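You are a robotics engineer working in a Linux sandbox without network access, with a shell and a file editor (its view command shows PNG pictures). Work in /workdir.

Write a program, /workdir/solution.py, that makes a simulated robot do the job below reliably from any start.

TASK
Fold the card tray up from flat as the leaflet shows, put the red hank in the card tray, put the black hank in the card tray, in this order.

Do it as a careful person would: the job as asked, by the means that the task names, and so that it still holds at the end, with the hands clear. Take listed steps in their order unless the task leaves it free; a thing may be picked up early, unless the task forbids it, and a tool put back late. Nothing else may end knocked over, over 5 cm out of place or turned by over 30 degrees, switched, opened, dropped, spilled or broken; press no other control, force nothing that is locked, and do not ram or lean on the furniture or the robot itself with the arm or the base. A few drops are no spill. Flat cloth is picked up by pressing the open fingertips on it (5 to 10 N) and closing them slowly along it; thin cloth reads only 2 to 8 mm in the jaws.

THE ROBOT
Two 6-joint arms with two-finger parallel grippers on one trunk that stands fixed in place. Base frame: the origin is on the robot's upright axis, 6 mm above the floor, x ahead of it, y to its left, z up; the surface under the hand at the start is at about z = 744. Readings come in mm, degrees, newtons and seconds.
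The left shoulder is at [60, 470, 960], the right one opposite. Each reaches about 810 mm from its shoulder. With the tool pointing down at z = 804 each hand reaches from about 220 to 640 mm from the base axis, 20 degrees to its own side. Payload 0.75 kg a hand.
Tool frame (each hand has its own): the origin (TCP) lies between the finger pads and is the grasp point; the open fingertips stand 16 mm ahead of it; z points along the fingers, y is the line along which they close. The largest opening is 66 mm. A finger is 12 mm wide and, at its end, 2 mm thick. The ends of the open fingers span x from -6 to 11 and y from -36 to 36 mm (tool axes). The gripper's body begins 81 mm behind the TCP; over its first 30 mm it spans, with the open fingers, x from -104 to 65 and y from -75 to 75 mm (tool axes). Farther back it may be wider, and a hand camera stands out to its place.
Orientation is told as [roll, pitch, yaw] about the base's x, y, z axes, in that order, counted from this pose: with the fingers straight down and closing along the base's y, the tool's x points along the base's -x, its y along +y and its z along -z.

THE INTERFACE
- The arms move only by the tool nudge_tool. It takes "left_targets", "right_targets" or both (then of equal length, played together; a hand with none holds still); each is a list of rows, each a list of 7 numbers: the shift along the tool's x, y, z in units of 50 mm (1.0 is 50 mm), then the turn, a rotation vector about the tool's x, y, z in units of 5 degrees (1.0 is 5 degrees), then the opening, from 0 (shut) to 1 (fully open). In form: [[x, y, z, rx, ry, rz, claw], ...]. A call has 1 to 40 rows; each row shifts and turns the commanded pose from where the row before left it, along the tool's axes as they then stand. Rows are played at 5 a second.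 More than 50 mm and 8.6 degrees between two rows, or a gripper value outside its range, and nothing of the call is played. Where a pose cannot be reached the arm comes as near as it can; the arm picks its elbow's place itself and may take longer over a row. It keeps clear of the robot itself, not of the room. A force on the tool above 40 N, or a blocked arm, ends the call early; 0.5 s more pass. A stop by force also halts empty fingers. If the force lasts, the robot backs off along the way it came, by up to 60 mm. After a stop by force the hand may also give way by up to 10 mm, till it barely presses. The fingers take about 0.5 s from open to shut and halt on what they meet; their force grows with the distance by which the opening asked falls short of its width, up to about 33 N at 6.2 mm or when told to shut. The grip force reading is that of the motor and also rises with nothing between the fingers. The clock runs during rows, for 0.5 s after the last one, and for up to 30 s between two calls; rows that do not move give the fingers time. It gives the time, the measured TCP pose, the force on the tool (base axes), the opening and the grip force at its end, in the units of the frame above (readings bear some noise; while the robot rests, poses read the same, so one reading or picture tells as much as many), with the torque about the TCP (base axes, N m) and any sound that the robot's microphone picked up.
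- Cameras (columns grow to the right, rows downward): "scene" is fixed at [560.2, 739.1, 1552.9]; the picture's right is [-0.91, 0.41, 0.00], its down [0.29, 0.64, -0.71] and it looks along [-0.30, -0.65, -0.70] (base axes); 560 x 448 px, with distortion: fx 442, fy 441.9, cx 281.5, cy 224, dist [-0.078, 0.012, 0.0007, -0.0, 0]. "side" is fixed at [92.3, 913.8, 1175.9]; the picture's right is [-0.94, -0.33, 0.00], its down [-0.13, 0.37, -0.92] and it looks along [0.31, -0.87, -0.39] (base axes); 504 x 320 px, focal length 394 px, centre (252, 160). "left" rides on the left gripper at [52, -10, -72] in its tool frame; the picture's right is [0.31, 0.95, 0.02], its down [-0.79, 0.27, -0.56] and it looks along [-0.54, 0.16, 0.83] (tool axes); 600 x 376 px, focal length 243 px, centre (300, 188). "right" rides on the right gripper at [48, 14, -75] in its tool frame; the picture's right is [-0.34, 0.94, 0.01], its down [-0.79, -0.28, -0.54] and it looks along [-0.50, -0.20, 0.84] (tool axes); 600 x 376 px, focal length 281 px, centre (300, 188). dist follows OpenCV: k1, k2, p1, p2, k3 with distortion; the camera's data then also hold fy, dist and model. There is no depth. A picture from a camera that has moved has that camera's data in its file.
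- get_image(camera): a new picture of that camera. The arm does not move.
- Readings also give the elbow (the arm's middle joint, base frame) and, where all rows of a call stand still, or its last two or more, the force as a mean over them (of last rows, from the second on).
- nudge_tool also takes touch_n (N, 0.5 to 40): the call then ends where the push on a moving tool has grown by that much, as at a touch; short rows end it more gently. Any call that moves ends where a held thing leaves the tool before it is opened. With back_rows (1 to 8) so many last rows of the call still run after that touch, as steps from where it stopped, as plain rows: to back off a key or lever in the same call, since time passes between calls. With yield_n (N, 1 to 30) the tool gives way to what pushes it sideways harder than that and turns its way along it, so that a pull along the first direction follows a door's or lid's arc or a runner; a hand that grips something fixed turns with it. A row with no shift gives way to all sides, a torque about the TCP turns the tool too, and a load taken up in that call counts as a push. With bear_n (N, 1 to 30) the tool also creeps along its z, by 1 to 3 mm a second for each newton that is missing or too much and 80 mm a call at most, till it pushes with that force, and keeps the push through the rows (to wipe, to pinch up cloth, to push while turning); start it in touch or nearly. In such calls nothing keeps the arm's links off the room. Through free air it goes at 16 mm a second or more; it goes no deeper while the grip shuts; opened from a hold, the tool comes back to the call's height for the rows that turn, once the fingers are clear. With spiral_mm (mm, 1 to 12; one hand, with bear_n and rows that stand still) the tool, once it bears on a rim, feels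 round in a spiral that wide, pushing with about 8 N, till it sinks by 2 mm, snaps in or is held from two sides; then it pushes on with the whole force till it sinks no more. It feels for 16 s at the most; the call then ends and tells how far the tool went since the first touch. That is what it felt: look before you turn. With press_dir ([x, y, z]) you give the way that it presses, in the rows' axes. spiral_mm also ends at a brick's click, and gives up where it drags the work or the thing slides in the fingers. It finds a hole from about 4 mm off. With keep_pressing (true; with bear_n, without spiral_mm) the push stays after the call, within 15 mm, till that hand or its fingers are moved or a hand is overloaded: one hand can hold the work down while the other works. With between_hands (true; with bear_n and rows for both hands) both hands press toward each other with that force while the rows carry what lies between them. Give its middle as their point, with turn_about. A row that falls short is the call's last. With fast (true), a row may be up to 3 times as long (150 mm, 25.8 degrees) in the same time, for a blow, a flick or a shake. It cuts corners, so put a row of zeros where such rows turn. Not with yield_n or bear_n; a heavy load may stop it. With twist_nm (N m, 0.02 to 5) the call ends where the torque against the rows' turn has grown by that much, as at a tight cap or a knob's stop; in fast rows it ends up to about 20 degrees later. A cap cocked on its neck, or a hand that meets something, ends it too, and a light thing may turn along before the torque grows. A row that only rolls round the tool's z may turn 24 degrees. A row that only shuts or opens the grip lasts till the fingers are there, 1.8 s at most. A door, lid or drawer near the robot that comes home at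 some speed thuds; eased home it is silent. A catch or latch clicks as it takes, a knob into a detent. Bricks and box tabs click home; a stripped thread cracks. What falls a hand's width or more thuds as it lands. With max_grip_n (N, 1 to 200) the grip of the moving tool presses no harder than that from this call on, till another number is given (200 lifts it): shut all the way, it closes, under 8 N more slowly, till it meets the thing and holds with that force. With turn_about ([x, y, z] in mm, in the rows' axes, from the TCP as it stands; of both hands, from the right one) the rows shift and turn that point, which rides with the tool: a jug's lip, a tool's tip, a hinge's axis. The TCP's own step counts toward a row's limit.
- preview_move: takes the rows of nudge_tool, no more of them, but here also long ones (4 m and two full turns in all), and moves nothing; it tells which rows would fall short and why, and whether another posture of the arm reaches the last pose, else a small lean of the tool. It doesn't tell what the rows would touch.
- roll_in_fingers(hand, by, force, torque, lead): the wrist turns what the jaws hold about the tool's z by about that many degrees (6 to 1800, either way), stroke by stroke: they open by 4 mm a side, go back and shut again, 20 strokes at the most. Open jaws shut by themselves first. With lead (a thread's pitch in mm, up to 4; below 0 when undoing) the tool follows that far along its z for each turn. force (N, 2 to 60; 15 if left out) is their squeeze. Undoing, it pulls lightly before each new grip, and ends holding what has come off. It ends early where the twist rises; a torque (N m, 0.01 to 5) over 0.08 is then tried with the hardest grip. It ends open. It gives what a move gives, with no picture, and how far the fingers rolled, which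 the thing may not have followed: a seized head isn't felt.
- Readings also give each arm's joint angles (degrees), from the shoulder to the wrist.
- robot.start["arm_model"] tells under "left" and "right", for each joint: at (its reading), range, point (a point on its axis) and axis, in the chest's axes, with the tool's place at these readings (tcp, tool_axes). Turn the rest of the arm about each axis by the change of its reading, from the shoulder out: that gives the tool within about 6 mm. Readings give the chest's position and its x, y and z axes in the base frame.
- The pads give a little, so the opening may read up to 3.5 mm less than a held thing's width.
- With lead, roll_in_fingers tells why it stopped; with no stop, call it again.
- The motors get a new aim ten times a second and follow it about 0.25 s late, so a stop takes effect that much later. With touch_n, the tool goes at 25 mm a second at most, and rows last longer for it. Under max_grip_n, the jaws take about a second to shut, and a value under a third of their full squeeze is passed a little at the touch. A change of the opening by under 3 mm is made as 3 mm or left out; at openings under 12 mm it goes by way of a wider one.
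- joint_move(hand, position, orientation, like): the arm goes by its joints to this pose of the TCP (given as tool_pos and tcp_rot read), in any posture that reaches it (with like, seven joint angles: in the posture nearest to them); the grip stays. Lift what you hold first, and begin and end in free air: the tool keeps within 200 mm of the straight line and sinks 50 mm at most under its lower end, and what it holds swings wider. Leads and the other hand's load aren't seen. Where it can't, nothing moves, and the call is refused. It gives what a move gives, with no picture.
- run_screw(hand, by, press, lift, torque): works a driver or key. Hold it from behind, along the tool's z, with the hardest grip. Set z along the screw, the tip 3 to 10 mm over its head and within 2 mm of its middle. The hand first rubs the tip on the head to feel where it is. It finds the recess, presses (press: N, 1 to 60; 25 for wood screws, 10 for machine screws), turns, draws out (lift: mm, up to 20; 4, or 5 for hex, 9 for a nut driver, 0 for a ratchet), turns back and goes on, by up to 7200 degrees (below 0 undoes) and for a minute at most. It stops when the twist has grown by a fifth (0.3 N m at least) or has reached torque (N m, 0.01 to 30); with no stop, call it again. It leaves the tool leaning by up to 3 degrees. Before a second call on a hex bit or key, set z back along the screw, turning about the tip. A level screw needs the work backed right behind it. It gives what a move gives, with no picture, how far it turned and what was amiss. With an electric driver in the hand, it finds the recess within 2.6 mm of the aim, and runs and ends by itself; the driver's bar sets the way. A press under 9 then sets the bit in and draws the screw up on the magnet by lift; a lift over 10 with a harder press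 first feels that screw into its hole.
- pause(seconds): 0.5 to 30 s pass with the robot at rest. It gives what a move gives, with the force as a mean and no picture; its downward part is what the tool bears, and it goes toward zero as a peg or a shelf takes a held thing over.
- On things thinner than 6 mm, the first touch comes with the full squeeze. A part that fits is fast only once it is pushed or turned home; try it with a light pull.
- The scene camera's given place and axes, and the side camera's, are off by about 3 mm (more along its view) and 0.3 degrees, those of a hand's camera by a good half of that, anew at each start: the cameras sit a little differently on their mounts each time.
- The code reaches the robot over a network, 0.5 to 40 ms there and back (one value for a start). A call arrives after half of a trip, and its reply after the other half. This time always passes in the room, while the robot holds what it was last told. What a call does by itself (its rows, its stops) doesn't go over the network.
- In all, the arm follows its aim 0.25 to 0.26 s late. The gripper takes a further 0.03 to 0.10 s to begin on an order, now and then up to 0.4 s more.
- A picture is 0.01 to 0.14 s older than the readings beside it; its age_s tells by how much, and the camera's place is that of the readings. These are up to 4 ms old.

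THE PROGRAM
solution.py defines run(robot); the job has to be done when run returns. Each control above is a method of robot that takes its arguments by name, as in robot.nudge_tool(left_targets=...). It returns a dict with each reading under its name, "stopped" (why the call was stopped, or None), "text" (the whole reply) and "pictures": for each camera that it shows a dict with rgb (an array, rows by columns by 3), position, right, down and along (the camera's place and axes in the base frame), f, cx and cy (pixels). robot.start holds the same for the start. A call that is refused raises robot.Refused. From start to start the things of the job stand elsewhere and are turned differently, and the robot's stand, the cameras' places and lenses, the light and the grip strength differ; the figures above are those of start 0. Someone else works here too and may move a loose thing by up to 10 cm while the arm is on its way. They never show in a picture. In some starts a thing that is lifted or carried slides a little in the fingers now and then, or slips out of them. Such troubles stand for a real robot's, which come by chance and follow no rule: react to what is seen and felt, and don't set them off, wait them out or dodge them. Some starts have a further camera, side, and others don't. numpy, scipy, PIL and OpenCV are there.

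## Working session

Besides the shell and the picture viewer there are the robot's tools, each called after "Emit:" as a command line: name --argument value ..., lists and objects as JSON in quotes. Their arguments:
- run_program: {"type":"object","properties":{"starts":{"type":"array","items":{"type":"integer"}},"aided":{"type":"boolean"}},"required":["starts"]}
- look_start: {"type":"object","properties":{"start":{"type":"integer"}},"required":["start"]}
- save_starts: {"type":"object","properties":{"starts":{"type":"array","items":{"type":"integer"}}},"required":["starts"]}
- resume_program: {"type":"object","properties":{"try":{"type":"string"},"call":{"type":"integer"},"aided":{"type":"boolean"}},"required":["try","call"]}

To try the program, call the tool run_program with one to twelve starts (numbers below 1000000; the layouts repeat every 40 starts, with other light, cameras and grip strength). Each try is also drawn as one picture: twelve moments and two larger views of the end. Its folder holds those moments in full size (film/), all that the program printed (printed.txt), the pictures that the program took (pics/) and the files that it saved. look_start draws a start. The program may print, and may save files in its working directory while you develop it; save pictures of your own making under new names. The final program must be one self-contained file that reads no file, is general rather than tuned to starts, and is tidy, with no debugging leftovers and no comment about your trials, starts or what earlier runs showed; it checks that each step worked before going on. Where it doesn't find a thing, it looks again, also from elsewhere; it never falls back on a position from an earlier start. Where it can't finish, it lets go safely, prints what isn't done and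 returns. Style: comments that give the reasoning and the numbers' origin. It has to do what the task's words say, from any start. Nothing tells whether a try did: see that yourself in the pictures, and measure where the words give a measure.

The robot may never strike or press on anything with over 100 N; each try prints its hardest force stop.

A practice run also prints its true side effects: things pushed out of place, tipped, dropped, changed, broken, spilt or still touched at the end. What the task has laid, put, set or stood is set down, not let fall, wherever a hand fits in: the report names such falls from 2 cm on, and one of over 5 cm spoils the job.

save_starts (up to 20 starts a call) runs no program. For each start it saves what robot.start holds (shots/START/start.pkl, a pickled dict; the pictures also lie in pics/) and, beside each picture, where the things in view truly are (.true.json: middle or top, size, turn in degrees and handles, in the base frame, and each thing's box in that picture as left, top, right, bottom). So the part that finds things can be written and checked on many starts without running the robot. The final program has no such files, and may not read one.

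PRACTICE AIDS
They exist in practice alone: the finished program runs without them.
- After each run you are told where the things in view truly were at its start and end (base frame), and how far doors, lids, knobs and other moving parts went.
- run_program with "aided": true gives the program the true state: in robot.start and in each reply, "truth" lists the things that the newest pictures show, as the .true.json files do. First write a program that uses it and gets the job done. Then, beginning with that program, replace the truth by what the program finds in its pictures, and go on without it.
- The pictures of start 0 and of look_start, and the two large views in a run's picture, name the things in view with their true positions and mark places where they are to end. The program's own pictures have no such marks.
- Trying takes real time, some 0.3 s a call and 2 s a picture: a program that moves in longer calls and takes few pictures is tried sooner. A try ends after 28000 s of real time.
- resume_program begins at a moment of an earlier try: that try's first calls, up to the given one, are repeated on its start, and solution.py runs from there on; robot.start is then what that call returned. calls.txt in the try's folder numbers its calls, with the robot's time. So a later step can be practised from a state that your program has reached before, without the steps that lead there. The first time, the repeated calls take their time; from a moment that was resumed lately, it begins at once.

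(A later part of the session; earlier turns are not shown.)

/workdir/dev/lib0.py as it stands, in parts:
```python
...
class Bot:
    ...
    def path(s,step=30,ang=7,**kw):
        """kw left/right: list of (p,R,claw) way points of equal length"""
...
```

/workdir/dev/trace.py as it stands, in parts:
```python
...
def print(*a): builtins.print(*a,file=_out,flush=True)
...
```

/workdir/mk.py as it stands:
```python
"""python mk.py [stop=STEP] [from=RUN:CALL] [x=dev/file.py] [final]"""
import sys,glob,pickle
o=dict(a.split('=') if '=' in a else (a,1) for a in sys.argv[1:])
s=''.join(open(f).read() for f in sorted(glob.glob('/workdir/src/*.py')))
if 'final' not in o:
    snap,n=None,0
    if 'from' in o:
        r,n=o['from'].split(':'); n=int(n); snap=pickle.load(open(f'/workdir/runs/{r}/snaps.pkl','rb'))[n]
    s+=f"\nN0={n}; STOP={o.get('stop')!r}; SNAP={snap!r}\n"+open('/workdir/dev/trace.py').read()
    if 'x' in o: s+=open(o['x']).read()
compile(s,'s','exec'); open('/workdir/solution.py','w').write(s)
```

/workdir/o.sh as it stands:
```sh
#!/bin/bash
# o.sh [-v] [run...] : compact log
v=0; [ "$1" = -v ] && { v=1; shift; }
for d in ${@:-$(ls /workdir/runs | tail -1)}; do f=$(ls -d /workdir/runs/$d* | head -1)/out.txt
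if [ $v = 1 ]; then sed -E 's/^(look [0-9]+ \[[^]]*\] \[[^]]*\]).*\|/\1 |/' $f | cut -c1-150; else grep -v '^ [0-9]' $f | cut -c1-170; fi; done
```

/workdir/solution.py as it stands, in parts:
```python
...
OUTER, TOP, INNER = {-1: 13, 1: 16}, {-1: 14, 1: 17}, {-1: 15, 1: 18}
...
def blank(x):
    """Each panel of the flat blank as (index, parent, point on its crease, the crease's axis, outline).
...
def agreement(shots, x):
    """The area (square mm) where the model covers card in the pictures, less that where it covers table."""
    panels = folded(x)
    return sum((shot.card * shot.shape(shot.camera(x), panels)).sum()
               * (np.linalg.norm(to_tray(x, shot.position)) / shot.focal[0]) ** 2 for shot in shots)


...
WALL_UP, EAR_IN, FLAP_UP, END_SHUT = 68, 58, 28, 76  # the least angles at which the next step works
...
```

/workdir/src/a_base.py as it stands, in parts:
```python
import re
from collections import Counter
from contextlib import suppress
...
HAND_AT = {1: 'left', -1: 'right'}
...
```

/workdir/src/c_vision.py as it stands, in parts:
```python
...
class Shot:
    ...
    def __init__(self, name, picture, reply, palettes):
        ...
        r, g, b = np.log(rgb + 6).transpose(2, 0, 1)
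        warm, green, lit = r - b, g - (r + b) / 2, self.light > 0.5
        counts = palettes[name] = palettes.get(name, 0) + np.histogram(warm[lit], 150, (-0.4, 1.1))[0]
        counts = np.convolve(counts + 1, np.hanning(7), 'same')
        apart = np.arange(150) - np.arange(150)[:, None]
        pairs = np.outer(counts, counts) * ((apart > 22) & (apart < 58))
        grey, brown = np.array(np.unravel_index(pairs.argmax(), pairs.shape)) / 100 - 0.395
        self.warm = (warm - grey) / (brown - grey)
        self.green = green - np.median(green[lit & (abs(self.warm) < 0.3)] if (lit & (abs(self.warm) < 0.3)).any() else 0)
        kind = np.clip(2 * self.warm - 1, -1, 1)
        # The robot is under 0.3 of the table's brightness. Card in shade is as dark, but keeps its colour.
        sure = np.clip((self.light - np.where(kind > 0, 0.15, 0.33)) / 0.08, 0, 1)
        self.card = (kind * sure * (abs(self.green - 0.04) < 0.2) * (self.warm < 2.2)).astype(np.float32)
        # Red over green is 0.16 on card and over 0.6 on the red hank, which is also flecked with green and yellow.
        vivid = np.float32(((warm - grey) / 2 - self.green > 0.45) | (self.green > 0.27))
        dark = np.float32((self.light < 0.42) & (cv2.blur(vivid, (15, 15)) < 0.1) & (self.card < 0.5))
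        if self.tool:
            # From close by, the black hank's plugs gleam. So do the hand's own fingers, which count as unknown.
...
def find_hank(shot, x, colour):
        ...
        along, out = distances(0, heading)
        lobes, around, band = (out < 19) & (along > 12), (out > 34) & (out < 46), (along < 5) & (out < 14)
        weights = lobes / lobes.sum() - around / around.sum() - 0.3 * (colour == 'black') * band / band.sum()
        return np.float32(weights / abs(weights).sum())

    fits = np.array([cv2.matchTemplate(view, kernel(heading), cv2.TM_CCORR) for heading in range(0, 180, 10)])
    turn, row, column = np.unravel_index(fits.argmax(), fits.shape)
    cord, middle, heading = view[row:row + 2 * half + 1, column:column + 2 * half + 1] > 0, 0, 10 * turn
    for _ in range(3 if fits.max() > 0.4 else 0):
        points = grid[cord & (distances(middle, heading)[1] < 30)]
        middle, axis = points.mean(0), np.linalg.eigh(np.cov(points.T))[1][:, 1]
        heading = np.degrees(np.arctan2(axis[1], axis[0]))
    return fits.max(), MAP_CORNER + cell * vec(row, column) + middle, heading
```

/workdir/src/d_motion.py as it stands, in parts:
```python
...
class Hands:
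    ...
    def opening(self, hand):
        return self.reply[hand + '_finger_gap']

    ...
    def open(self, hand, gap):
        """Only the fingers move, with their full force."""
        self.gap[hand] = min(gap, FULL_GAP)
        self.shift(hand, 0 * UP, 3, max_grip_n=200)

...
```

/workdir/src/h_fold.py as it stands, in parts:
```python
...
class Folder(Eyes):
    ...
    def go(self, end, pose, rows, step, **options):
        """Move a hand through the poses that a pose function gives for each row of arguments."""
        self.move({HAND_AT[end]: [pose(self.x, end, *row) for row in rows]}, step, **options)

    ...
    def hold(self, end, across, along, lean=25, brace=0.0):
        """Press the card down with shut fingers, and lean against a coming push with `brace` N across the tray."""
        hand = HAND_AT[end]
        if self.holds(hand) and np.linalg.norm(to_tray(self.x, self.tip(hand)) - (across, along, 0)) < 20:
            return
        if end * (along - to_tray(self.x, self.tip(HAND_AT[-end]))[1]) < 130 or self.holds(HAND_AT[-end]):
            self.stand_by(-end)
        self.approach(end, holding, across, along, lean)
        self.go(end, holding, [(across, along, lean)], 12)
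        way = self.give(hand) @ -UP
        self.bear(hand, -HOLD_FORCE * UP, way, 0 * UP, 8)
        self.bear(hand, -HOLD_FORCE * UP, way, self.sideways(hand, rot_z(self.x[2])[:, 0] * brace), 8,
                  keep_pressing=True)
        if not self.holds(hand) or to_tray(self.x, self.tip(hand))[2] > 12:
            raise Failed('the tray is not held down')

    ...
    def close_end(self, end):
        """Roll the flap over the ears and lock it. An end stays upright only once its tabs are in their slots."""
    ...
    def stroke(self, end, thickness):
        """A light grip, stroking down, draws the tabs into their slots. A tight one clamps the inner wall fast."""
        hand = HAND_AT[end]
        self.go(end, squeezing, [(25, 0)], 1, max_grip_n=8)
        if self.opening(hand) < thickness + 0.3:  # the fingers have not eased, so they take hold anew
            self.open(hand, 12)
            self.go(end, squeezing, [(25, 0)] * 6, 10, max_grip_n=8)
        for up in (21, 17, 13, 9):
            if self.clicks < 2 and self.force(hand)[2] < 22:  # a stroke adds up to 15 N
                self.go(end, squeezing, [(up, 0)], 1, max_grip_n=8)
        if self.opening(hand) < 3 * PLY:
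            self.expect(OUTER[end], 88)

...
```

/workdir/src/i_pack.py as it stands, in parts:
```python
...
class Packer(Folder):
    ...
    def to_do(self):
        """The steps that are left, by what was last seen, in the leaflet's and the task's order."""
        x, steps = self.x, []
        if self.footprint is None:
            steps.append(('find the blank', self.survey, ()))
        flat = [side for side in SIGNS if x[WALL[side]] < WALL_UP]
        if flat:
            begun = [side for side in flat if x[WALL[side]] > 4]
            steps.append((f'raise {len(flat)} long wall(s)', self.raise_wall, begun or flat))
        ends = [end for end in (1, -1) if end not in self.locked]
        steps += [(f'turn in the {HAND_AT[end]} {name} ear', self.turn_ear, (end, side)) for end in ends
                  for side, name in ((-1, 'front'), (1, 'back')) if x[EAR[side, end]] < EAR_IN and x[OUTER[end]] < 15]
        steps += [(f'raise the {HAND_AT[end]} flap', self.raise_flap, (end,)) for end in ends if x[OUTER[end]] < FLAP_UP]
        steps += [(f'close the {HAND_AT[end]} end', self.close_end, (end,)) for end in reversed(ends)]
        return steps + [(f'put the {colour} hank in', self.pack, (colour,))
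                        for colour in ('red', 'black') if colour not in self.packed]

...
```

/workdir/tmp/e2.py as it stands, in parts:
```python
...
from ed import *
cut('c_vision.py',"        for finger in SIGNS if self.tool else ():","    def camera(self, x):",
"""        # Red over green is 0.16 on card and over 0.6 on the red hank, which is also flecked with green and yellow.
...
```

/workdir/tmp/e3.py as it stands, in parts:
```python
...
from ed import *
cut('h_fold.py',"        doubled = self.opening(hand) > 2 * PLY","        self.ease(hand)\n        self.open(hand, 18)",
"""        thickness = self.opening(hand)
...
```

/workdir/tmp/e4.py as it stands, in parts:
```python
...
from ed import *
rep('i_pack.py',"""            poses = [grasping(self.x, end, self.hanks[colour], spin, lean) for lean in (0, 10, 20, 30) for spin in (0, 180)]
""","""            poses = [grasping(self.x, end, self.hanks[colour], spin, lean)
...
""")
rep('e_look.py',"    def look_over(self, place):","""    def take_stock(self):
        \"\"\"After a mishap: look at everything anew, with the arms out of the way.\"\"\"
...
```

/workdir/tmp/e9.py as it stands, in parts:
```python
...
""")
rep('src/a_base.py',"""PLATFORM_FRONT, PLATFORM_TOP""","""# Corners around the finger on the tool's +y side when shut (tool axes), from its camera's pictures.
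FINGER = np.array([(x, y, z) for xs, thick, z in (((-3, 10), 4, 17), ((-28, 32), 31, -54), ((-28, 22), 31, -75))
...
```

```bash
cd /workdir && cat > dev/strokes.py <<'E'
import glob,re,sys
for f in sorted(glob.glob('runs/05[679]_*/out.txt')):
    t=open(f).read()
    for blk in re.split(r'(?m)^== ',t):
        if not blk.startswith('close_end'): continue
        o=[]; on=False
        for l in blk.split('\n'):
            if 'squee[20 24]' in l: on=True
            if not on: continue
            if 'click' in l: o.append('*'*l.count('click'))
            m=re.search(r'squee\[(\d+) (\d+)\].* g([\d.]+)',l)
            if m and int(m.group(2))<=14: o.append(f'{m.group(1)}:{m.group(3)}')
            if ' bear ' in l: o.append('B')
        print(f.split('/')[1][:12].replace('start',''),blk[9:13],' '.join(o))
E
python dev/strokes.py
```

```text
056_1 [-1] 24:15.4 25:8.0 25:8.0 25:8.0 25:8.8 21:8.8 ** 17:9.1 B
056_1 [1]  24:17.1 25:15.0 25:8.4 25:8.4 25:8.8 21:8.8 ** 17:8.8 B
056_13 [-1] 24:13.5 25:11.4 25:8.5 25:8.5 25:8.5 21:8.5 17:8.3 13:8.3 9:8.5 ** B
056_13 [1]  24:15.0 25:8.3 25:8.2 25:8.2 25:8.8 21:8.8 17:8.8 ** 13:9.4 B
056_17 [-1] 24:16.3 25:11.5 25:8.4 25:8.4 25:8.9 21:8.9 17:8.9 ** 13:9.1 B
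056_17 [1]  24:15.6 25:11.3 25:8.6 25:8.6 25:8.6 21:8.6 17:8.6 13:8.9 ** 9:9.1 B
056_24 [-1] 24:19.5 25:8.5 25:8.5 25:8.5 25:8.6 21:8.5 17:8.5 13:8.5 9:8.5 ** B
056_24 [1]  24:18.7 25:16.9 25:14.6 25:8.5 25:9.0 21:9.0 ** 17:9.4 B
056_29 [-1] 24:15.0 25:11.3 25:4.9 25:4.9 25:5.6 21:5.6 17:5.6 13:5.5
056_29 [-1] 24:15.1 25:10.6 25:4.9 25:4.9 25:5.7 21:5.7 17:5.5 13:5.5
056_29 [-1] 
056_29 [1]  24:15.3 25:10.9 25:4.8 25:4.8 25:5.5 21:5.5 17:5.6 13:5.5
056_29 [1]  24:14.6 25:11.8 25:8.5 25:8.5 25:8.5 21:8.4 17:8.5 ** 13:8.7 B
056_33 [-1] 24:19.3 25:12.6 25:8.7 25:8.7 25:8.7 21:8.7 ** 17:9.0 B
056_33 [1]  24:16.5 25:11.2 25:8.7 25:8.7 25:8.7 21:8.7 17:8.7 ** 13:9.2 B
056_37 [-1] 
056_37 [1]  
056_5 [-1] 24:15.4 25:11.1 25:8.6 25:8.6 25:8.7 21:8.6 17:8.6 ** 13:8.8 B
056_5 [1]  24:15.5 25:11.0 25:8.6 25:8.6 25:8.6 21:8.6 17:8.6 ** 13:8.8 B
057_124 [-1] 24:16.6 25:11.8 25:8.3 25:8.3 25:9.0 21:9.0 17:9.0 ** 13:9.0 B
057_124 [1]  24:15.7 25:11.2 25:8.3 25:8.3 25:9.0 21:9.0 17:9.0 ** 13:9.0 B
057_126 [-1] 24:16.1 25:8.2 25:8.1 25:8.1 25:8.8 21:8.8 17:8.9 13:9.1 9:9.2 ** B
057_126 [1]  24:15.1 25:10.7 25:8.4 25:8.4 25:9.0 21:9.0 17:9.0 ** 13:9.2 B
057_128 [-1] 24:15.7 25:12.2 25:8.4 25:8.4 25:8.4 21:8.4 17:8.4 ** 13:9.3 B
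057_128 [1]  24:15.7 25:11.9 25:8.7 25:8.7 25:8.7 21:8.7 17:8.7 ** 13:9.0 B
057_132 [-1] 24:15.7 25:10.5 25:8.4 25:8.4 25:8.8 21:8.8 17:8.8 13:8.8 ** 9:9.1 B
057_132 [1]  24:16.8 25:8.4 25:8.4 25:8.4 25:8.4 21:8.4 17:8.4 13:8.4 B B B
057_132 [1]  24:12.6 25:11.9 25:8.4 25:8.4 25:8.4 21:8.4 17:8.4 13:8.8 ** B
057_138 [-1] 24:17.4 25:11.8 25:8.4 25:8.4 25:8.4 21:8.4 17:8.4 ** 13:8.8 B
057_138 [1]  24:18.1 25:12.0 25:8.4 25:8.4 25:8.8 21:8.8 ** 17:9.0 B
057_142 [-1] 24:15.7 25:8.1 25:8.1 25:8.1 ** 25:8.9 B
057_142 [1]  24:15.1 25:10.5 25:8.4 25:8.4 25:9.2 21:8.9 17:8.9 13:8.9 ** 9:9.2 B
057_143 [-1] 24:15.2 25:10.4 25:8.5 25:8.1 25:8.9 21:8.9 17:8.9 13:8.9 ** 9:9.2 B
057_143 [1]  24:15.2 25:8.1 25:8.1 25:8.1 25:8.9 21:8.9 17:8.9 ** 13:8.9 B
057_147 [-1] 24:15.0 25:10.5 25:8.5 25:8.2 25:8.8 21:8.8 17:8.8 ** 13:9.2 B
057_147 [1]  24:15.3 25:10.9 25:8.5 25:8.5 25:8.5 21:8.5 17:8.2 13:8.5 B B B
057_147 [1]  24:15.0 25:8.8 25:8.2 25:8.2 25:8.8 21:8.8 ** 17:9.2 B
057_148 [-1] 24:15.7 25:10.6 25:8.3 25:8.3 25:9.0 21:9.0 ** 17:9.0 B
057_148 [1]  24:15.0 25:11.1 25:8.3 25:8.3 25:8.8 21:8.8 ** 17:9.1 B
057_151 [-1] 24:16.6 25:11.2 25:8.6 25:8.6 25:9.0 21:9.0 17:9.0 ** 13:9.3 B
057_151 [1]  24:17.3 25:12.2 25:8.6 25:8.6 25:9.0 21:9.0 17:9.0 ** 13:9.0 B
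057_158 [-1] 24:14.7 25:11.8 25:8.3 25:8.3 25:8.3 21:8.6 ** 17:9.0 B
057_158 [1]  24:16.0 25:11.5 25:8.3 25:8.3 25:9.0 21:9.0 17:9.0 ** 13:9.3 B
057_159 [-1] 24:13.9 25:10.2 25:8.2 25:8.2 25:8.8 21:8.8 ** 17:8.8 B
057_159 [1]  24:15.0 25:10.9 25:8.2 25:8.2 25:8.8 21:8.8 17:8.8 ** 13:8.8 B
059_124 [-1] 24:16.0 25:11.2 25:8.3 25:8.3 25:9.0 21:9.0 17:9.0 ** 13:9.3 B
059_124 [1]  24:16.0 25:11.5 25:8.6 25:8.3 25:9.0 21:9.0 ** 17:9.0 B
059_169 [-1] 24:16.9 25:13.0 25:8.5 25:8.5 25:8.8 21:8.8 17:8.8 13:8.8 ** 9:8.8 B
059_169 [1]  24:17.8 25:12.4 25:8.5 25:8.5 25:8.8 21:8.8 17:8.8 ** 13:9.2 B
059_170 [-1] 24:18.1 25:11.1 25:8.4 25:8.4 25:8.9 21:8.9 ** 17:8.9 B
059_170 [1]  24:15.4 25:11.3 25:8.4 25:8.6 25:8.6 25:8.6 ** 21:8.9 B
059_171 [-1] 24:15.2 25:10.8 25:8.4 25:8.4 25:8.4 25:8.6 21:8.6 ** 17:8.8 B
059_171 [1]  24:15.2 25:10.8 25:8.4 25:8.4 25:8.8 ** 21:9.0 B
059_174 [-1] 24:15.0 25:10.7 25:8.2 25:8.2 25:8.8 21:8.8 ** 17:8.8 B
059_174 [1]  24:19.0 25:12.5 25:8.3 25:8.3 25:9.0 ** 21:9.4 B
059_175 [-1] 24:15.6 25:12.2 25:8.4 25:8.4 25:8.7 25:9.9 21:10.1 17:10.1 13:10.3 9:10.3 B B B
059_175 [-1] 24:15.2 25:11.6 25:8.4 25:8.4 25:8.4 25:10.1 21:10.4 17:10.4 13:10.1 9:10.1 B B B
059_175 [-1] 24:14.1 25:8.7 25:8.7 25:8.7 25:8.7 25:8.6 21:8.6 ** 17:8.7 B
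059_175 [1]  24:16.0 25:11.0 25:8.4 25:8.4 25:8.7 25:9.1 21:9.1 ** 17:8.9 B
059_179 [-1] 24:19.2 25:12.9 25:8.8 25:8.8 25:8.8 25:8.8 21:8.8 ** 17:9.1 B
059_179 [1]  24:20.3 25:13.3 25:8.8 25:8.8 25:8.8 25:8.8 21:8.8 17:8.8 ** 13:8.8 B
059_185 [-1] 24:15.9 25:11.7 25:8.4 25:8.4 25:8.9 21:8.9 17:9.0 13:9.0 ** 9:9.3 B
059_185 [1]  24:15.3 25:8.6 25:8.6 25:8.6 25:8.6 25:8.7 21:8.7 ** 17:8.8 B
059_186 [-1] 24:17.0 25:11.8 25:8.9 25:8.9 25:8.5 25:8.9 21:8.9 ** 17:8.9 B
059_186 [1]  24:15.2 25:11.1 25:8.5 25:8.5 25:8.5
059_186 [1]  ** 24:14.4 25:10.0 25:8.5 25:8.5 25:8.9 B
059_195 [-1] 24:14.8 25:10.4 25:8.5 25:8.5 25:8.5 25:8.9 21:8.9 17:8.9 13:8.9 9:8.9 ** B
059_195 [1]  24:15.2 25:10.7 25:8.5 25:8.5 25:8.5 25:8.9 21:8.9 ** 17:8.9 B
```

```bash
cd /workdir && cp -r src bak059 && python - <<'E'
import sys; sys.path.insert(0,'/workdir'); from ed import *
rep('h_fold.py','''        hand = HAND_AT[end]
        self.go(end, squeezing, [(25, 0)], 1, max_grip_n=8)
        if self.opening(hand) < thickness + 0.3:  # the fingers have not eased, so they take hold anew
            self.open(hand, 12)
            self.go(end, squeezing, [(25, 0)] * 6, 10, max_grip_n=8)
''','''        hand, grip = HAND_AT[end], 8
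        self.go(end, squeezing, [(25, 0)], 1, max_grip_n=grip)
        if self.opening(hand) < thickness + 0.3:  # the fingers have not eased, so they take hold anew
            self.open(hand, 12)
        for harder in (8, 12, 16, 22):  # no harder than it takes to keep the tabs over the slots
            if self.opening(hand) > thickness + 0.9:
                grip = harder
                self.go(end, squeezing, [(25, 0)] * 6, 10, max_grip_n=grip)
''')
rep('h_fold.py','''[(up, 0)], 1, max_grip_n=8)''','''[(up, 0)], 1, max_grip_n=grip)''')
E
cat > dev/one_end.py <<'E'

def experiment(w):
    for k in range(2):
        if -1 not in w.locked: w.close_end(-1)
E
python mk.py from=059_start175:486 x=dev/one_end.py
```

```text
(no output)
```

Emit:
resume_program --try "059_start175" --call 486 --aided true

```text
start 175: the program ran to its end; ended at 812 s after 44 calls; force stops 0; side effects: none; picture: runs/060_start175/film.png
truly, at the start (base frame, mm): card tray middle [398.0, -43.0, 752.0], turned -81.0 degrees; red hank middle [393.0, 325.0, 762.0], turned -71.0 degrees; card tray inside top [403.0, -42.0, 754.0], turned -81.0 degrees; black hank middle [413.0, -367.0, 762.0], turned 161.0 degrees; card tray left outer wall middle [375.0, 105.0, 752.0], turned to 0.0 degrees (shut 90.0, open 0.0); card tray left wall top middle [370.0, 138.0, 752.0], turned to 0.0 degrees (shut 90.0, open 0.0); card tray left front ear middle [269.0, 90.0, 752.0], turned to 0.0 degrees (shut 90.0, open 0.0); card tray left inner wall middle [365.0, 171.0, 752.0], turned to 0.0 degrees (shut 90.0, open 0.0); card tray right front ear middle [316.0, -208.0, 752.0], turned to 0.0 degrees (shut 90.0, open 0.0); card tray right wall top middle [427.0, -223.0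, 752.0], turned to 0.0 degrees (shut 90.0, open 0.0); card tray left back ear middle [481.0, 123.0, 752.0], turned to 0.0 degrees (shut 90.0, open 0.0); card tray right outer wall middle [422.0, -190.0, 752.0], turned to 0.0 degrees (shut 90.0, open 0.0); card tray right inner wall middle [432.0, -256.0, 752.0], turned to 0.0 degrees (shut 90.0, open 0.0); card tray front wall middle [291.0, -59.0, 752.0], turned to 0.0 degrees (shut 90.0, open 0.0); card tray back wall middle [506.0, -26.0, 752.0], turned to 0.0 degrees (shut 90.0, open 0.0); card tray right back ear middle [528.0, -175.0, 752.0], turned to 0.0 degrees (shut 90.0, open 0.0)
truly, at the end (base frame, mm): card tray middle [403.0, 10.0, 752.0], turned -90.0 degrees; red hank middle [393.0, 325.0, 762.0], turned -71.0 degrees; card tray inside top [408.0, 10.0, 754.0], turned -90.0 degrees; black hank middle [413.0, -367.0, 762.0], turned 161.0 degrees; card tray left inner wall middle [404.0, 199.0, 819.0], turned to 1.2 degrees (shut 90.0, open 0.0); card tray left wall top middle [404.0, 175.0, 796.0], turned to 1.1 degrees (shut 90.0, open 0.0); card tray right wall top middle [403.0, -106.0, 813.0], turned to 83.3 degrees (shut 90.0, open 0.0); card tray left front ear middle [359.0, 130.0, 783.0], turned to 84.1 degrees (shut 90.0, open 0.0); card tray left outer wall middle [404.0, 151.0, 773.0], turned to 43.2 degrees (shut 90.0, open 0.0); card tray right front ear middle [358.0, -106.0, 783.0], turned to 89.6 degrees (shut 90.0, open 0.0); card tray right outer wall middle [403.0, -110.0, 782.0], turned to 89.5 degrees (shut 90.0, open 0.0); card tray right inner wall middle [403.0, -102.0, 783.0], turned to 95.9 degrees (shut 90.0, open 0.0); card tray right back ear middle [448.0, -106.0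, 783.0], turned to 89.6 degrees (shut 90.0, open 0.0); card tray left back ear middle [449.0, 129.0, 783.0], turned to 84.0 degrees (shut 90.0, open 0.0); card tray front wall middle [323.0, 10.0, 782.0], turned to 87.1 degrees (shut 90.0, open 0.0); card tray back wall middle [483.0, 10.0, 782.0], turned to 87.0 degrees (shut 90.0, open 0.0)
truly, parts that move: card tray left outer wall turns from 90 (shut) to 0 (open) degrees: 0 at the start, 0 to 86.1 on the way, 43.2 at the end; card tray left wall top turns from 90 (shut) to 0 (open) degrees: 0 at the start, 0 to 6.7 on the way, 1.1 at the end; card tray left front ear turns from 90 (shut) to 0 (open) degrees: 0 at the start, -21.7 to 140.5 on the way, 84.1 at the end; card tray left inner wall turns from 90 (shut) to 0 (open) degrees: 0 at the start, 0 to 5.9 on the way, 1.2 at the end; card tray right front ear turns from 90 (shut) to 0 (open) degrees: 0 at the start, -21.7 to 141.4 on the way, 89.6 at the end; card tray right wall top turns from 90 (shut) to 0 (open) degrees: 0 at the start, 0 to 99.6 on the way, 83.3 at the end; card tray left back ear turns from 90 (shut) to 0 (open) degrees: 0 at the start, -19.3 to 138.4 on the way, 84 at the end; card tray right outer wall turns from 90 (shut) to 0 (open) degrees: 0 at the start, 0 to 91.2 on the way, 89.5 at the end
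```

```bash
cd /workdir && bash o.sh -v 060 | cut -c1-120
```

```text
== close_end[-1] call 486 t=750 real=820
room tuck_needs (-1,) [34]
look 491 [0.99] [398 8 -1] |402,9 y-1
 492 l holdi[-37 54 20] e[-0 1 -2] [-37 54 4] f[-0 -1 0] g0.0 
 493 l bear [-38 54 3] f[-1 1 22] g0.0 
 494 l bear [-38 54 3] f[1 3 22] g0.0 
look 499 [0.95] [398 8 -1] |402,9 y-1
 500 r squee[20 46 4] e[0 -1 -2] [10 -104 18] f[-1 -1 1] g46.9 
 501 r squee[20 24] e[2 -2 -2] [12 -111 18] f[5 3 -2] g22.4 F86 lf83 Ro89 Rt74 Ri90
 502 r squee[22 19] e[1 -2 -3] [11 -113 19] f[5 3 -4] g17.9 Rt77 Ri92
 503 r squee[24 14] e[-2 -0 2] [8 -115 26] f[2 0 -3] g14.2 Ro90 Rt70 Ri109
 504 r squee[25 10] e[-1 -0 1] [9 -116 26] f[2 1 -0] g10.1 Rt69 Ri110 |403,10 y-1
 505 r squee[25 0] e[-1 -0 1] [9 -117 26] f[-2 -2 1] g8.6 Rt71 Ri109
 506 r squee[25 0] e[-1 -0 1] [9 -117 26] f[-2 -3 -1] g8.6 
 507 r squee[25 0] e[1 -0 2] [10 -116 27] f[-3 -6 1] g8.6 |403,10 y0
 508 r shift [12 -115 28] f[-3 -4 -2] g12.0 Rt70
 509 r squee[25 0] e[3 1 2] [13 -115 27] f[1 -1 4] g9.9 Rt69 Ri110
 510 r squee[25 0] e[3 0 2] [13 -116 27] f[4 -0 6] g8.6 Rt70 |404,10 y0
   >> 511 ['heard: click, click']
 511 r squee[21 0] e[3 1 4] [13 -115 25] f[-2 -8 18] g8.9 Rt80 Ri101
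 512 r shift [13 -116 25] f[-1 -0 0] g8.7 
 513 r shift [13 -119 25] f[-3 -2 0] g17.7 F87 lf84 lb84 Ri100
 514 r squee[81 24 4] e[3 0 4] [13 -113 85] f[1 1 -2] g23.8 B87
look 519 [0.96] [400 9 -0] |404,10 y0
 520 l shift [-39 56 3] f[-2 2 0] g0.0 |403,10 y0
look 526 [0.99] [400 8 -0] |403,10 y0
 527 r seati[5] e[1 -0 -0] [11 -115 66] f[1 -0 1] g0.0 
 528 r bear [10 -114 62] f[1 1 14] g0.0 Rt83 Ri96
 529 r shift [11 -115 67] f[-3 -3 0] g0.0 
END call 530 t=812 real=892 F87 B87 lf84 lb84 rf90 rb90 Lo43 Lt1 Li1 Ro90 Rt83 Ri96 |403,10 y0
```

```bash
cd /workdir && python - <<'E'
import sys; sys.path.insert(0,'/workdir'); from ed import *
rep('a_base.py','import re\nfrom collections','''"""Folds a roll-end card tray up from its flat blank, then lays the red and the black hank in it.

The hands lie millimetres and degrees off their readings, and the card is 3 mm thick. So the program first fits one
model of blank, cameras and joint errors to pictures of the blank. It then moves by that model, and after each step
fits the tray's place and its creases' angles anew. What it sees there decides which step comes next.
"""
import re
from collections''')
rep('c_vision.py','for _ in range(3 if fits.max() > 0.4 else 0):','for _ in range(3 if fits.max() > 0.6 else 0):  # up to 0.5 can be scored with no cord in view')
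rep('c_vision.py','''        self.green = green - np.median(green[lit & (abs(self.warm) < 0.3)] if (lit & (abs(self.warm) < 0.3)).any() else 0)
''','''        table = lit & (abs(self.warm) < 0.3)
        self.green = green - (np.median(green[table]) if table.any() else 0)
''')
s=open('src/h_fold.py').read().rstrip('\n')+'\n\n\n'; open('src/h_fold.py','w').write(s)
E
python mk.py final; awk 'length>120{print FILENAME": "FNR": "length}' solution.py; python -m pyflakes solution.py 2>&1 | head; python -m pycodestyle --max-line-length=120 solution.py 2>&1 | head; grep -n -i -E "truth|trial|debug|start [0-9]|run [0-9]|open\(['\"]" solution.py; grep -n -B3 '^# ------' solution.py | cut -c1-90
```

```text
solution.py: 1499: 121
python3.13: No module named pyflakes
python3.13: No module named pycodestyle
787:            trials = np.tile(x, (25, 1))
788:            trials[:, crease] = np.arange(-10, 87, 4)
789:            x = max(trials, key=lambda trial: agreement(shots, trial) - 10 * abs(trial - expected)[crease])
18-    """A step could not be done."""
19-
20-
21:# ---------------------------------------------------------------- geometry (mm, degree
--
63-DOWNWARD = np.diag([-1.0, 1, -1])  # the tool's axes at roll = pitch = yaw = 0
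64-
65-
66:# ---------------------------------------------------------------- the arms
--
121-    return np.delete(np.array(reply[hand + '_joint angles'], float), 2)  # the third i
122-
123-
124:# ---------------------------------------------------------------- the model of tray, 
--
198-    return (p - x[[0, 1, 3]]) @ rot_z(x[2])
199-
200-
201:# ---------------------------------------------------------------- pictures
--
466-    return fits.max(), MAP_CORNER + cell * vec(row, column) + middle, heading
467-
468-
469:# ---------------------------------------------------------------- moving the hands
--
674-        self.move(paths, 30, **options)
675-
676-
677:# ---------------------------------------------------------------- looking
--
827-        raise Failed(f'the {colour} hank is nowhere to be seen')
828-
829-
830:# ---------------------------------------------------------------- where the hands go
--
963-    return lifted(placed(vec(*middle, x[3]), R, FULL_GAP), x[3] + 5)
964-
965-
966:# ---------------------------------------------------------------- finding room
--
1070-    return places[free], cost[free]
1071-
1072-
1073:# ---------------------------------------------------------------- folding
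--
1385-        self.stand_by(end)
1386-
1387-
1388:# ---------------------------------------------------------------- the whole job
```

```bash
cd /workdir && python - <<'E'
import sys; sys.path.insert(0,'/workdir'); from ed import *
rep('i_pack.py','''self.raise_flap, (end,)) for end in ends if x[OUTER[end]] < FLAP_UP]''','''self.raise_flap, (end,))
                  for end in ends if x[OUTER[end]] < FLAP_UP]''')
rep('e_look.py','''            trials = np.tile(x, (25, 1))
            trials[:, crease] = np.arange(-10, 87, 4)
            x = max(trials, key=lambda trial: agreement(shots, trial) - 10 * abs(trial - expected)[crease])''','''            guesses = np.tile(x, (25, 1))
            guesses[:, crease] = np.arange(-10, 87, 4)
            x = max(guesses, key=lambda guess: agreement(shots, guess) - 10 * abs(guess - expected)[crease])''')
E
python mk.py final; python - <<'E'
import ast,re,collections
s=open('/workdir/solution.py').read(); t=ast.parse(s)
names=[n.name for n in ast.walk(t) if isinstance(n,(ast.FunctionDef,ast.ClassDef))]+[m.id for n in t.body if isinstance(n,ast.Assign) for k in n.targets for m in ast.walk(k) if isinstance(m,ast.Name)]
c=collections.Counter(re.findall(r'\w+',s))
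print([n for n in names if c[n]<2])
for f in ast.walk(t):
    if isinstance(f,ast.FunctionDef):
        st={m.id for m in ast.walk(f) if isinstance(m,ast.Name) and isinstance(m.ctx,ast.Store)}|{a.arg for a in f.args.args}
        ld={m.id for m in ast.walk(f) if isinstance(m,ast.Name) and isinstance(m.ctx,ast.Load)}
        if st-ld-{'_','self'}: print(f.name,st-ld-{'_','self'})
E
```

```text
[]
wedging {'width'}
```

Emit:
run_program --starts '[220,221,230,232,234,236,224,229,207,216,203,237]'

```text
start 220: the program ran to its end; ended at 836 s after 544 calls; force stops 0; side effects: none; picture: runs/061_start220/film.png
truly, at the start (base frame, mm): card tray middle [374.0, 26.0, 756.0], turned -79.0 degrees; red hank middle [332.0, 412.0, 766.0], turned -62.0 degrees; card tray inside top [379.0, 27.0, 757.0], turned -79.0 degrees; black hank middle [401.0, -311.0, 766.0], turned -103.0 degrees; card tray right front ear middle [297.0, -130.0, 756.0], turned to 0.0 degrees (shut 90.0, open 0.0); card tray right outer wall middle [401.0, -107.0, 756.0], turned to 0.0 degrees (shut 90.0, open 0.0); card tray right wall top middle [407.0, -139.0, 756.0], turned to 0.0 degrees (shut 90.0, open 0.0); card tray right inner wall middle [414.0, -170.0, 756.0], turned to 0.0 degrees (shut 90.0, open 0.0); card tray left outer wall middle [348.0, 160.0, 756.0], turned to 0.0 degrees (shut 90.0, open 0.0); card tray left wall top middle [341.0, 192.0, 756.0], turned to 0.0 degrees (shut 90.0, open 0.0); card tray left front ear middle [243.0, 141.0, 756.0], turned to 0.0 degrees (shut 90.0, open 0.0); card tray front wall middle [269.0, 5.0, 756.0], turned to 0.0 degrees (shut 90.0, open 0.0); card tray left inner wall middle [335.0, 223.0, 756.0],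 turned to 0.0 degrees (shut 90.0, open 0.0); card tray right back ear middle [506.0, -88.0, 756.0], turned to 0.0 degrees (shut 90.0, open 0.0); card tray left back ear middle [452.0, 183.0, 756.0], turned to 0.0 degrees (shut 90.0, open 0.0); card tray back wall middle [480.0, 48.0, 756.0], turned to 0.0 degrees (shut 90.0, open 0.0)
truly, at the end (base frame, mm): card tray middle [377.0, 25.0, 756.0], turned -79.0 degrees; red hank middle [410.0, 36.0, 769.0], turned 104.0 degrees; card tray inside top [381.0, 26.0, 757.0], turned -79.0 degrees; black hank middle [342.0, 10.0, 769.0], turned 104.0 degrees; card tray left wall top middle [356.0, 126.0, 815.0], turned to 83.1 degrees (shut 90.0, open 0.0); card tray left outer wall middle [355.0, 129.0, 785.0], turned to 89.6 degrees (shut 90.0, open 0.0); card tray left inner wall middle [357.0, 122.0, 786.0], turned to 96.1 degrees (shut 90.0, open 0.0); card tray front wall middle [299.0, 9.0, 785.0], turned to 89.3 degrees (shut 90.0, open 0.0); card tray right wall top middle [397.0, -76.0, 815.0], turned to 83.7 degrees (shut 90.0, open 0.0); card tray right front ear middle [354.0, -85.0, 784.0], turned to 89.6 degrees (shut 90.0, open 0.0); card tray right outer wall middle [398.0, -79.0, 785.0], turned to 89.6 degrees (shut 90.0, open 0.0); card tray back wall middle [454.0, 40.0, 785.0], turned to 89.3 degrees (shut 90.0, open 0.0); card tray right inner wall middle [396.0, -73.0, 786.0], turned to 95.6 degrees (shut 90.0, open 0.0)
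truly, parts that move: card tray right front ear turns from 90 (shut) to 0 (open) degrees: 0 at the start, -17.3 to 141.9 on the way, 89.6 at the end; card tray right outer wall turns from 90 (shut) to 0 (open) degrees: 0 at the start, 0 to 92.4 on the way, 89.6 at the end; card tray right wall top turns from 90 (shut) to 0 (open) degrees: 0 at the start, 0 to 97.7 on the way, 83.7 at the end; card tray right inner wall turns from 90 (shut) to 0 (open) degrees: 0 at the start, 0 to 110.1 on the way, 95.6 at the end; card tray left outer wall turns from 90 (shut) to 0 (open) degrees: 0 at the start, 0 to 90.5 on the way, 89.6 at the end; card tray left wall top turns from 90 (shut) to 0 (open) degrees: 0 at the start, 0 to 98.3 on the way, 83.1 at the end; card tray left front ear turns from 90 (shut) to 0 (open) degrees: 0 at the start, -17.3 to 140.5 on the way, 89.6 at the end; card tray front wall turns from 90 (shut) to 0 (open) degrees: 0 at the start, 0 to 142.5 on the way, 89.3 at the end

start 221: the program ran to its end; ended at 791 s after 532 calls; force stops 0; side effects: none; picture: runs/061_start221/film.png
truly, at the start (base frame, mm): card tray middle [367.0, 19.0, 746.0], turned -87.0 degrees; red hank middle [358.0, 352.0, 756.0], turned -6.0 degrees; card tray inside top [371.0, 20.0, 748.0], turned -87.0 degrees; black hank middle [435.0, -294.0, 756.0], turned 160.0 degrees; card tray left wall top middle [356.0, 193.0, 746.0], turned to 0.0 degrees (shut 90.0, open 0.0); card tray left outer wall middle [358.0, 163.0, 746.0], turned to 0.0 degrees (shut 90.0, open 0.0); card tray left inner wall middle [354.0, 223.0, 746.0], turned to 0.0 degrees (shut 90.0, open 0.0); card tray right outer wall middle [375.0, -124.0, 746.0],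 turned to 0.0 degrees (shut 90.0, open 0.0); card tray right wall top middle [377.0, -155.0, 746.0], turned to 0.0 degrees (shut 90.0, open 0.0); card tray right front ear middle [279.0, -131.0, 746.0], turned to 0.0 degrees (shut 90.0, open 0.0); card tray left back ear middle [455.0, 170.0, 746.0], turned to 0.0 degrees (shut 90.0, open 0.0); card tray right inner wall middle [379.0, -185.0, 746.0], turned to 0.0 degrees (shut 90.0, open 0.0); card tray left front ear middle [261.0, 158.0, 746.0], turned to 0.0 degrees (shut 90.0, open 0.0); card tray right back ear middle [472.0, -119.0, 746.0], turned to 0.0 degrees (shut 90.0, open 0.0); card tray front wall middle [269.0, 13.0, 746.0], turned to 0.0 degrees (shut 90.0, open 0.0); card tray back wall middle [465.0, 25.0, 746.0], turned to 0.0 degrees (shut 90.0, open 0.0)
truly, at the end (base frame, mm): card tray middle [401.0, -5.0, 746.0], turned -95.0 degrees; red hank middle [436.0, -7.0, 759.0], turned -93.0 degrees; card tray inside top [405.0, -5.0, 748.0], turned -95.0 degrees; black hank middle [368.0, 2.0, 759.0], turned 89.0 degrees; card tray left wall top middle [410.0, 108.0, 801.0], turned to 83.7 degrees (shut 90.0, open 0.0); card tray left outer wall middle [410.0, 111.0, 774.0], turned to 89.5 degrees (shut 90.0, open 0.0); card tray left inner wall middle [410.0, 104.0, 775.0], turned to 95.5 degrees (shut 90.0, open 0.0); card tray right wall top middle [391.0, -118.0, 801.0], turned to 83.9 degrees (shut 90.0, open 0.0); card tray front wall middle [330.0, 1.0, 774.0], turned to 89.4 degrees (shut 90.0, open 0.0); card tray right outer wall middle [391.0, -121.0, 774.0], turned to 89.5 degrees (shut 90.0, open 0.0); card tray right inner wall middle [391.0, -114.0, 775.0], turned to 95.3 degrees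 (shut 90.0, open 0.0)
truly, parts that move: card tray left wall top turns from 90 (shut) to 0 (open) degrees: 0 at the start, 0 to 99.7 on the way, 83.7 at the end; card tray left outer wall turns from 90 (shut) to 0 (open) degrees: 0 at the start, 0 to 90.5 on the way, 89.5 at the end; card tray left inner wall turns from 90 (shut) to 0 (open) degrees: 0 at the start, 0 to 109.5 on the way, 95.5 at the end; card tray right outer wall turns from 90 (shut) to 0 (open) degrees: 0 at the start, 0 to 91.5 on the way, 89.5 at the end; card tray right wall top turns from 90 (shut) to 0 (open) degrees: 0 at the start, 0 to 99.6 on the way, 83.9 at the end; card tray right front ear turns from 90 (shut) to 0 (open) degrees: 0 at the start, -18.5 to 141 on the way, 89.6 at the end; card tray left back ear turns from 90 (shut) to 0 (open) degrees: 0 at the start, -22.1 to 139.7 on the way, 89.6 at the end; card tray right inner wall turns from 90 (shut) to 0 (open) degrees: 0 at the start, 0 to 110.1 on the way, 95.3 at the end

start 230: the program ran to its end; ended at 858 s after 556 calls; force stops 0; side effects: none; picture: runs/061_start230/film.png
truly, at the start (base frame, mm): card tray middle [387.0, -97.0, 745.0], turned -73.0 degrees; red hank middle [489.0, 249.0, 757.0], turned 131.0 degrees; card tray inside top [391.0, -96.0, 747.0], turned -73.0 degrees; black hank middle [518.0, -405.0, 757.0], turned 1.0 degrees; card tray right front ear middle [327.0, -254.0, 745.0], turned to 0.0 degrees (shut 90.0, open 0.0); card tray right wall top middle [435.0, -253.0, 745.0], turned to 0.0 degrees (shut 90.0, open 0.0); card tray right inner wall middle [444.0, -284.0, 745.0], turned to 0.0 degrees (shut 90.0, open 0.0); card tray left wall top middle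 [339.0, 60.0, 745.0], turned to 0.0 degrees (shut 90.0, open 0.0); card tray right outer wall middle [426.0, -223.0, 745.0], turned to 0.0 degrees (shut 90.0, open 0.0); card tray left inner wall middle [330.0, 90.0, 745.0], turned to 0.0 degrees (shut 90.0, open 0.0); card tray left outer wall middle [349.0, 29.0, 745.0], turned to 0.0 degrees (shut 90.0, open 0.0); card tray left back ear middle [447.0, 61.0, 745.0], turned to 0.0 degrees (shut 90.0, open 0.0); card tray left front ear middle [249.0, 0.0, 745.0], turned to 0.0 degrees (shut 90.0, open 0.0); card tray right back ear middle [525.0, -194.0, 745.0], turned to 0.0 degrees (shut 90.0, open 0.0); card tray front wall middle [287.0, -128.0, 745.0], turned to 0.0 degrees (shut 90.0, open 0.0); card tray back wall middle [487.0, -66.0, 745.0], turned to 0.0 degrees (shut 90.0, open 0.0)
truly, at the end (base frame, mm): card tray middle [340.0, -43.0, 745.0], turned -91.0 degrees; red hank middle [371.0, -38.0, 760.0], turned -84.0 degrees; card tray inside top [345.0, -43.0, 747.0], turned -91.0 degrees; black hank middle [305.0, -48.0, 760.0], turned 92.0 degrees; card tray right wall top middle [338.0, -142.0, 804.0], turned to 83.4 degrees (shut 90.0, open 0.0); card tray right outer wall middle [338.0, -145.0, 774.0], turned to 89.5 degrees (shut 90.0, open 0.0); card tray right inner wall middle [338.0, -138.0, 775.0], turned to 95.8 degrees (shut 90.0, open 0.0); card tray left wall top middle [342.0, 56.0, 804.0], turned to 83.5 degrees (shut 90.0, open 0.0)
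truly, parts that move: card tray right front ear turns from 90 (shut) to 0 (open) degrees: 0 at the start, -16.9 to 141.9 on the way, 89.6 at the end; card tray right wall top turns from 90 (shut) to 0 (open) degrees: 0 at the start, 0 to 98.3 on the way, 83.4 at the end; card tray right inner wall turns from 90 (shut) to 0 (open) degrees: 0 at the start, 0 to 110.1 on the way, 95.8 at the end; card tray left wall top turns from 90 (shut) to 0 (open) degrees: 0 at the start, 0 to 99 on the way, 83.5 at the end; card tray right outer wall turns from 90 (shut) to 0 (open) degrees: 0 at the start, 0 to 92.3 on the way, 89.5 at the end; card tray left inner wall turns from 90 (shut) to 0 (open) degrees: 0 at the start, 0 to 109.4 on the way, 95.7 at the end; card tray left outer wall turns from 90 (shut) to 0 (open) degrees: 0 at the start, 0 to 90.5 on the way, 89.5 at the end; card tray left back ear turns from 90 (shut) to 0 (open) degrees: 0 at the start, -17.1 to 138.5 on the way, 89.6 at the end

start 232: the program ran to its end; ended at 909 s after 599 calls; force stops 0; side effects: none; picture: runs/061_start232/film.png
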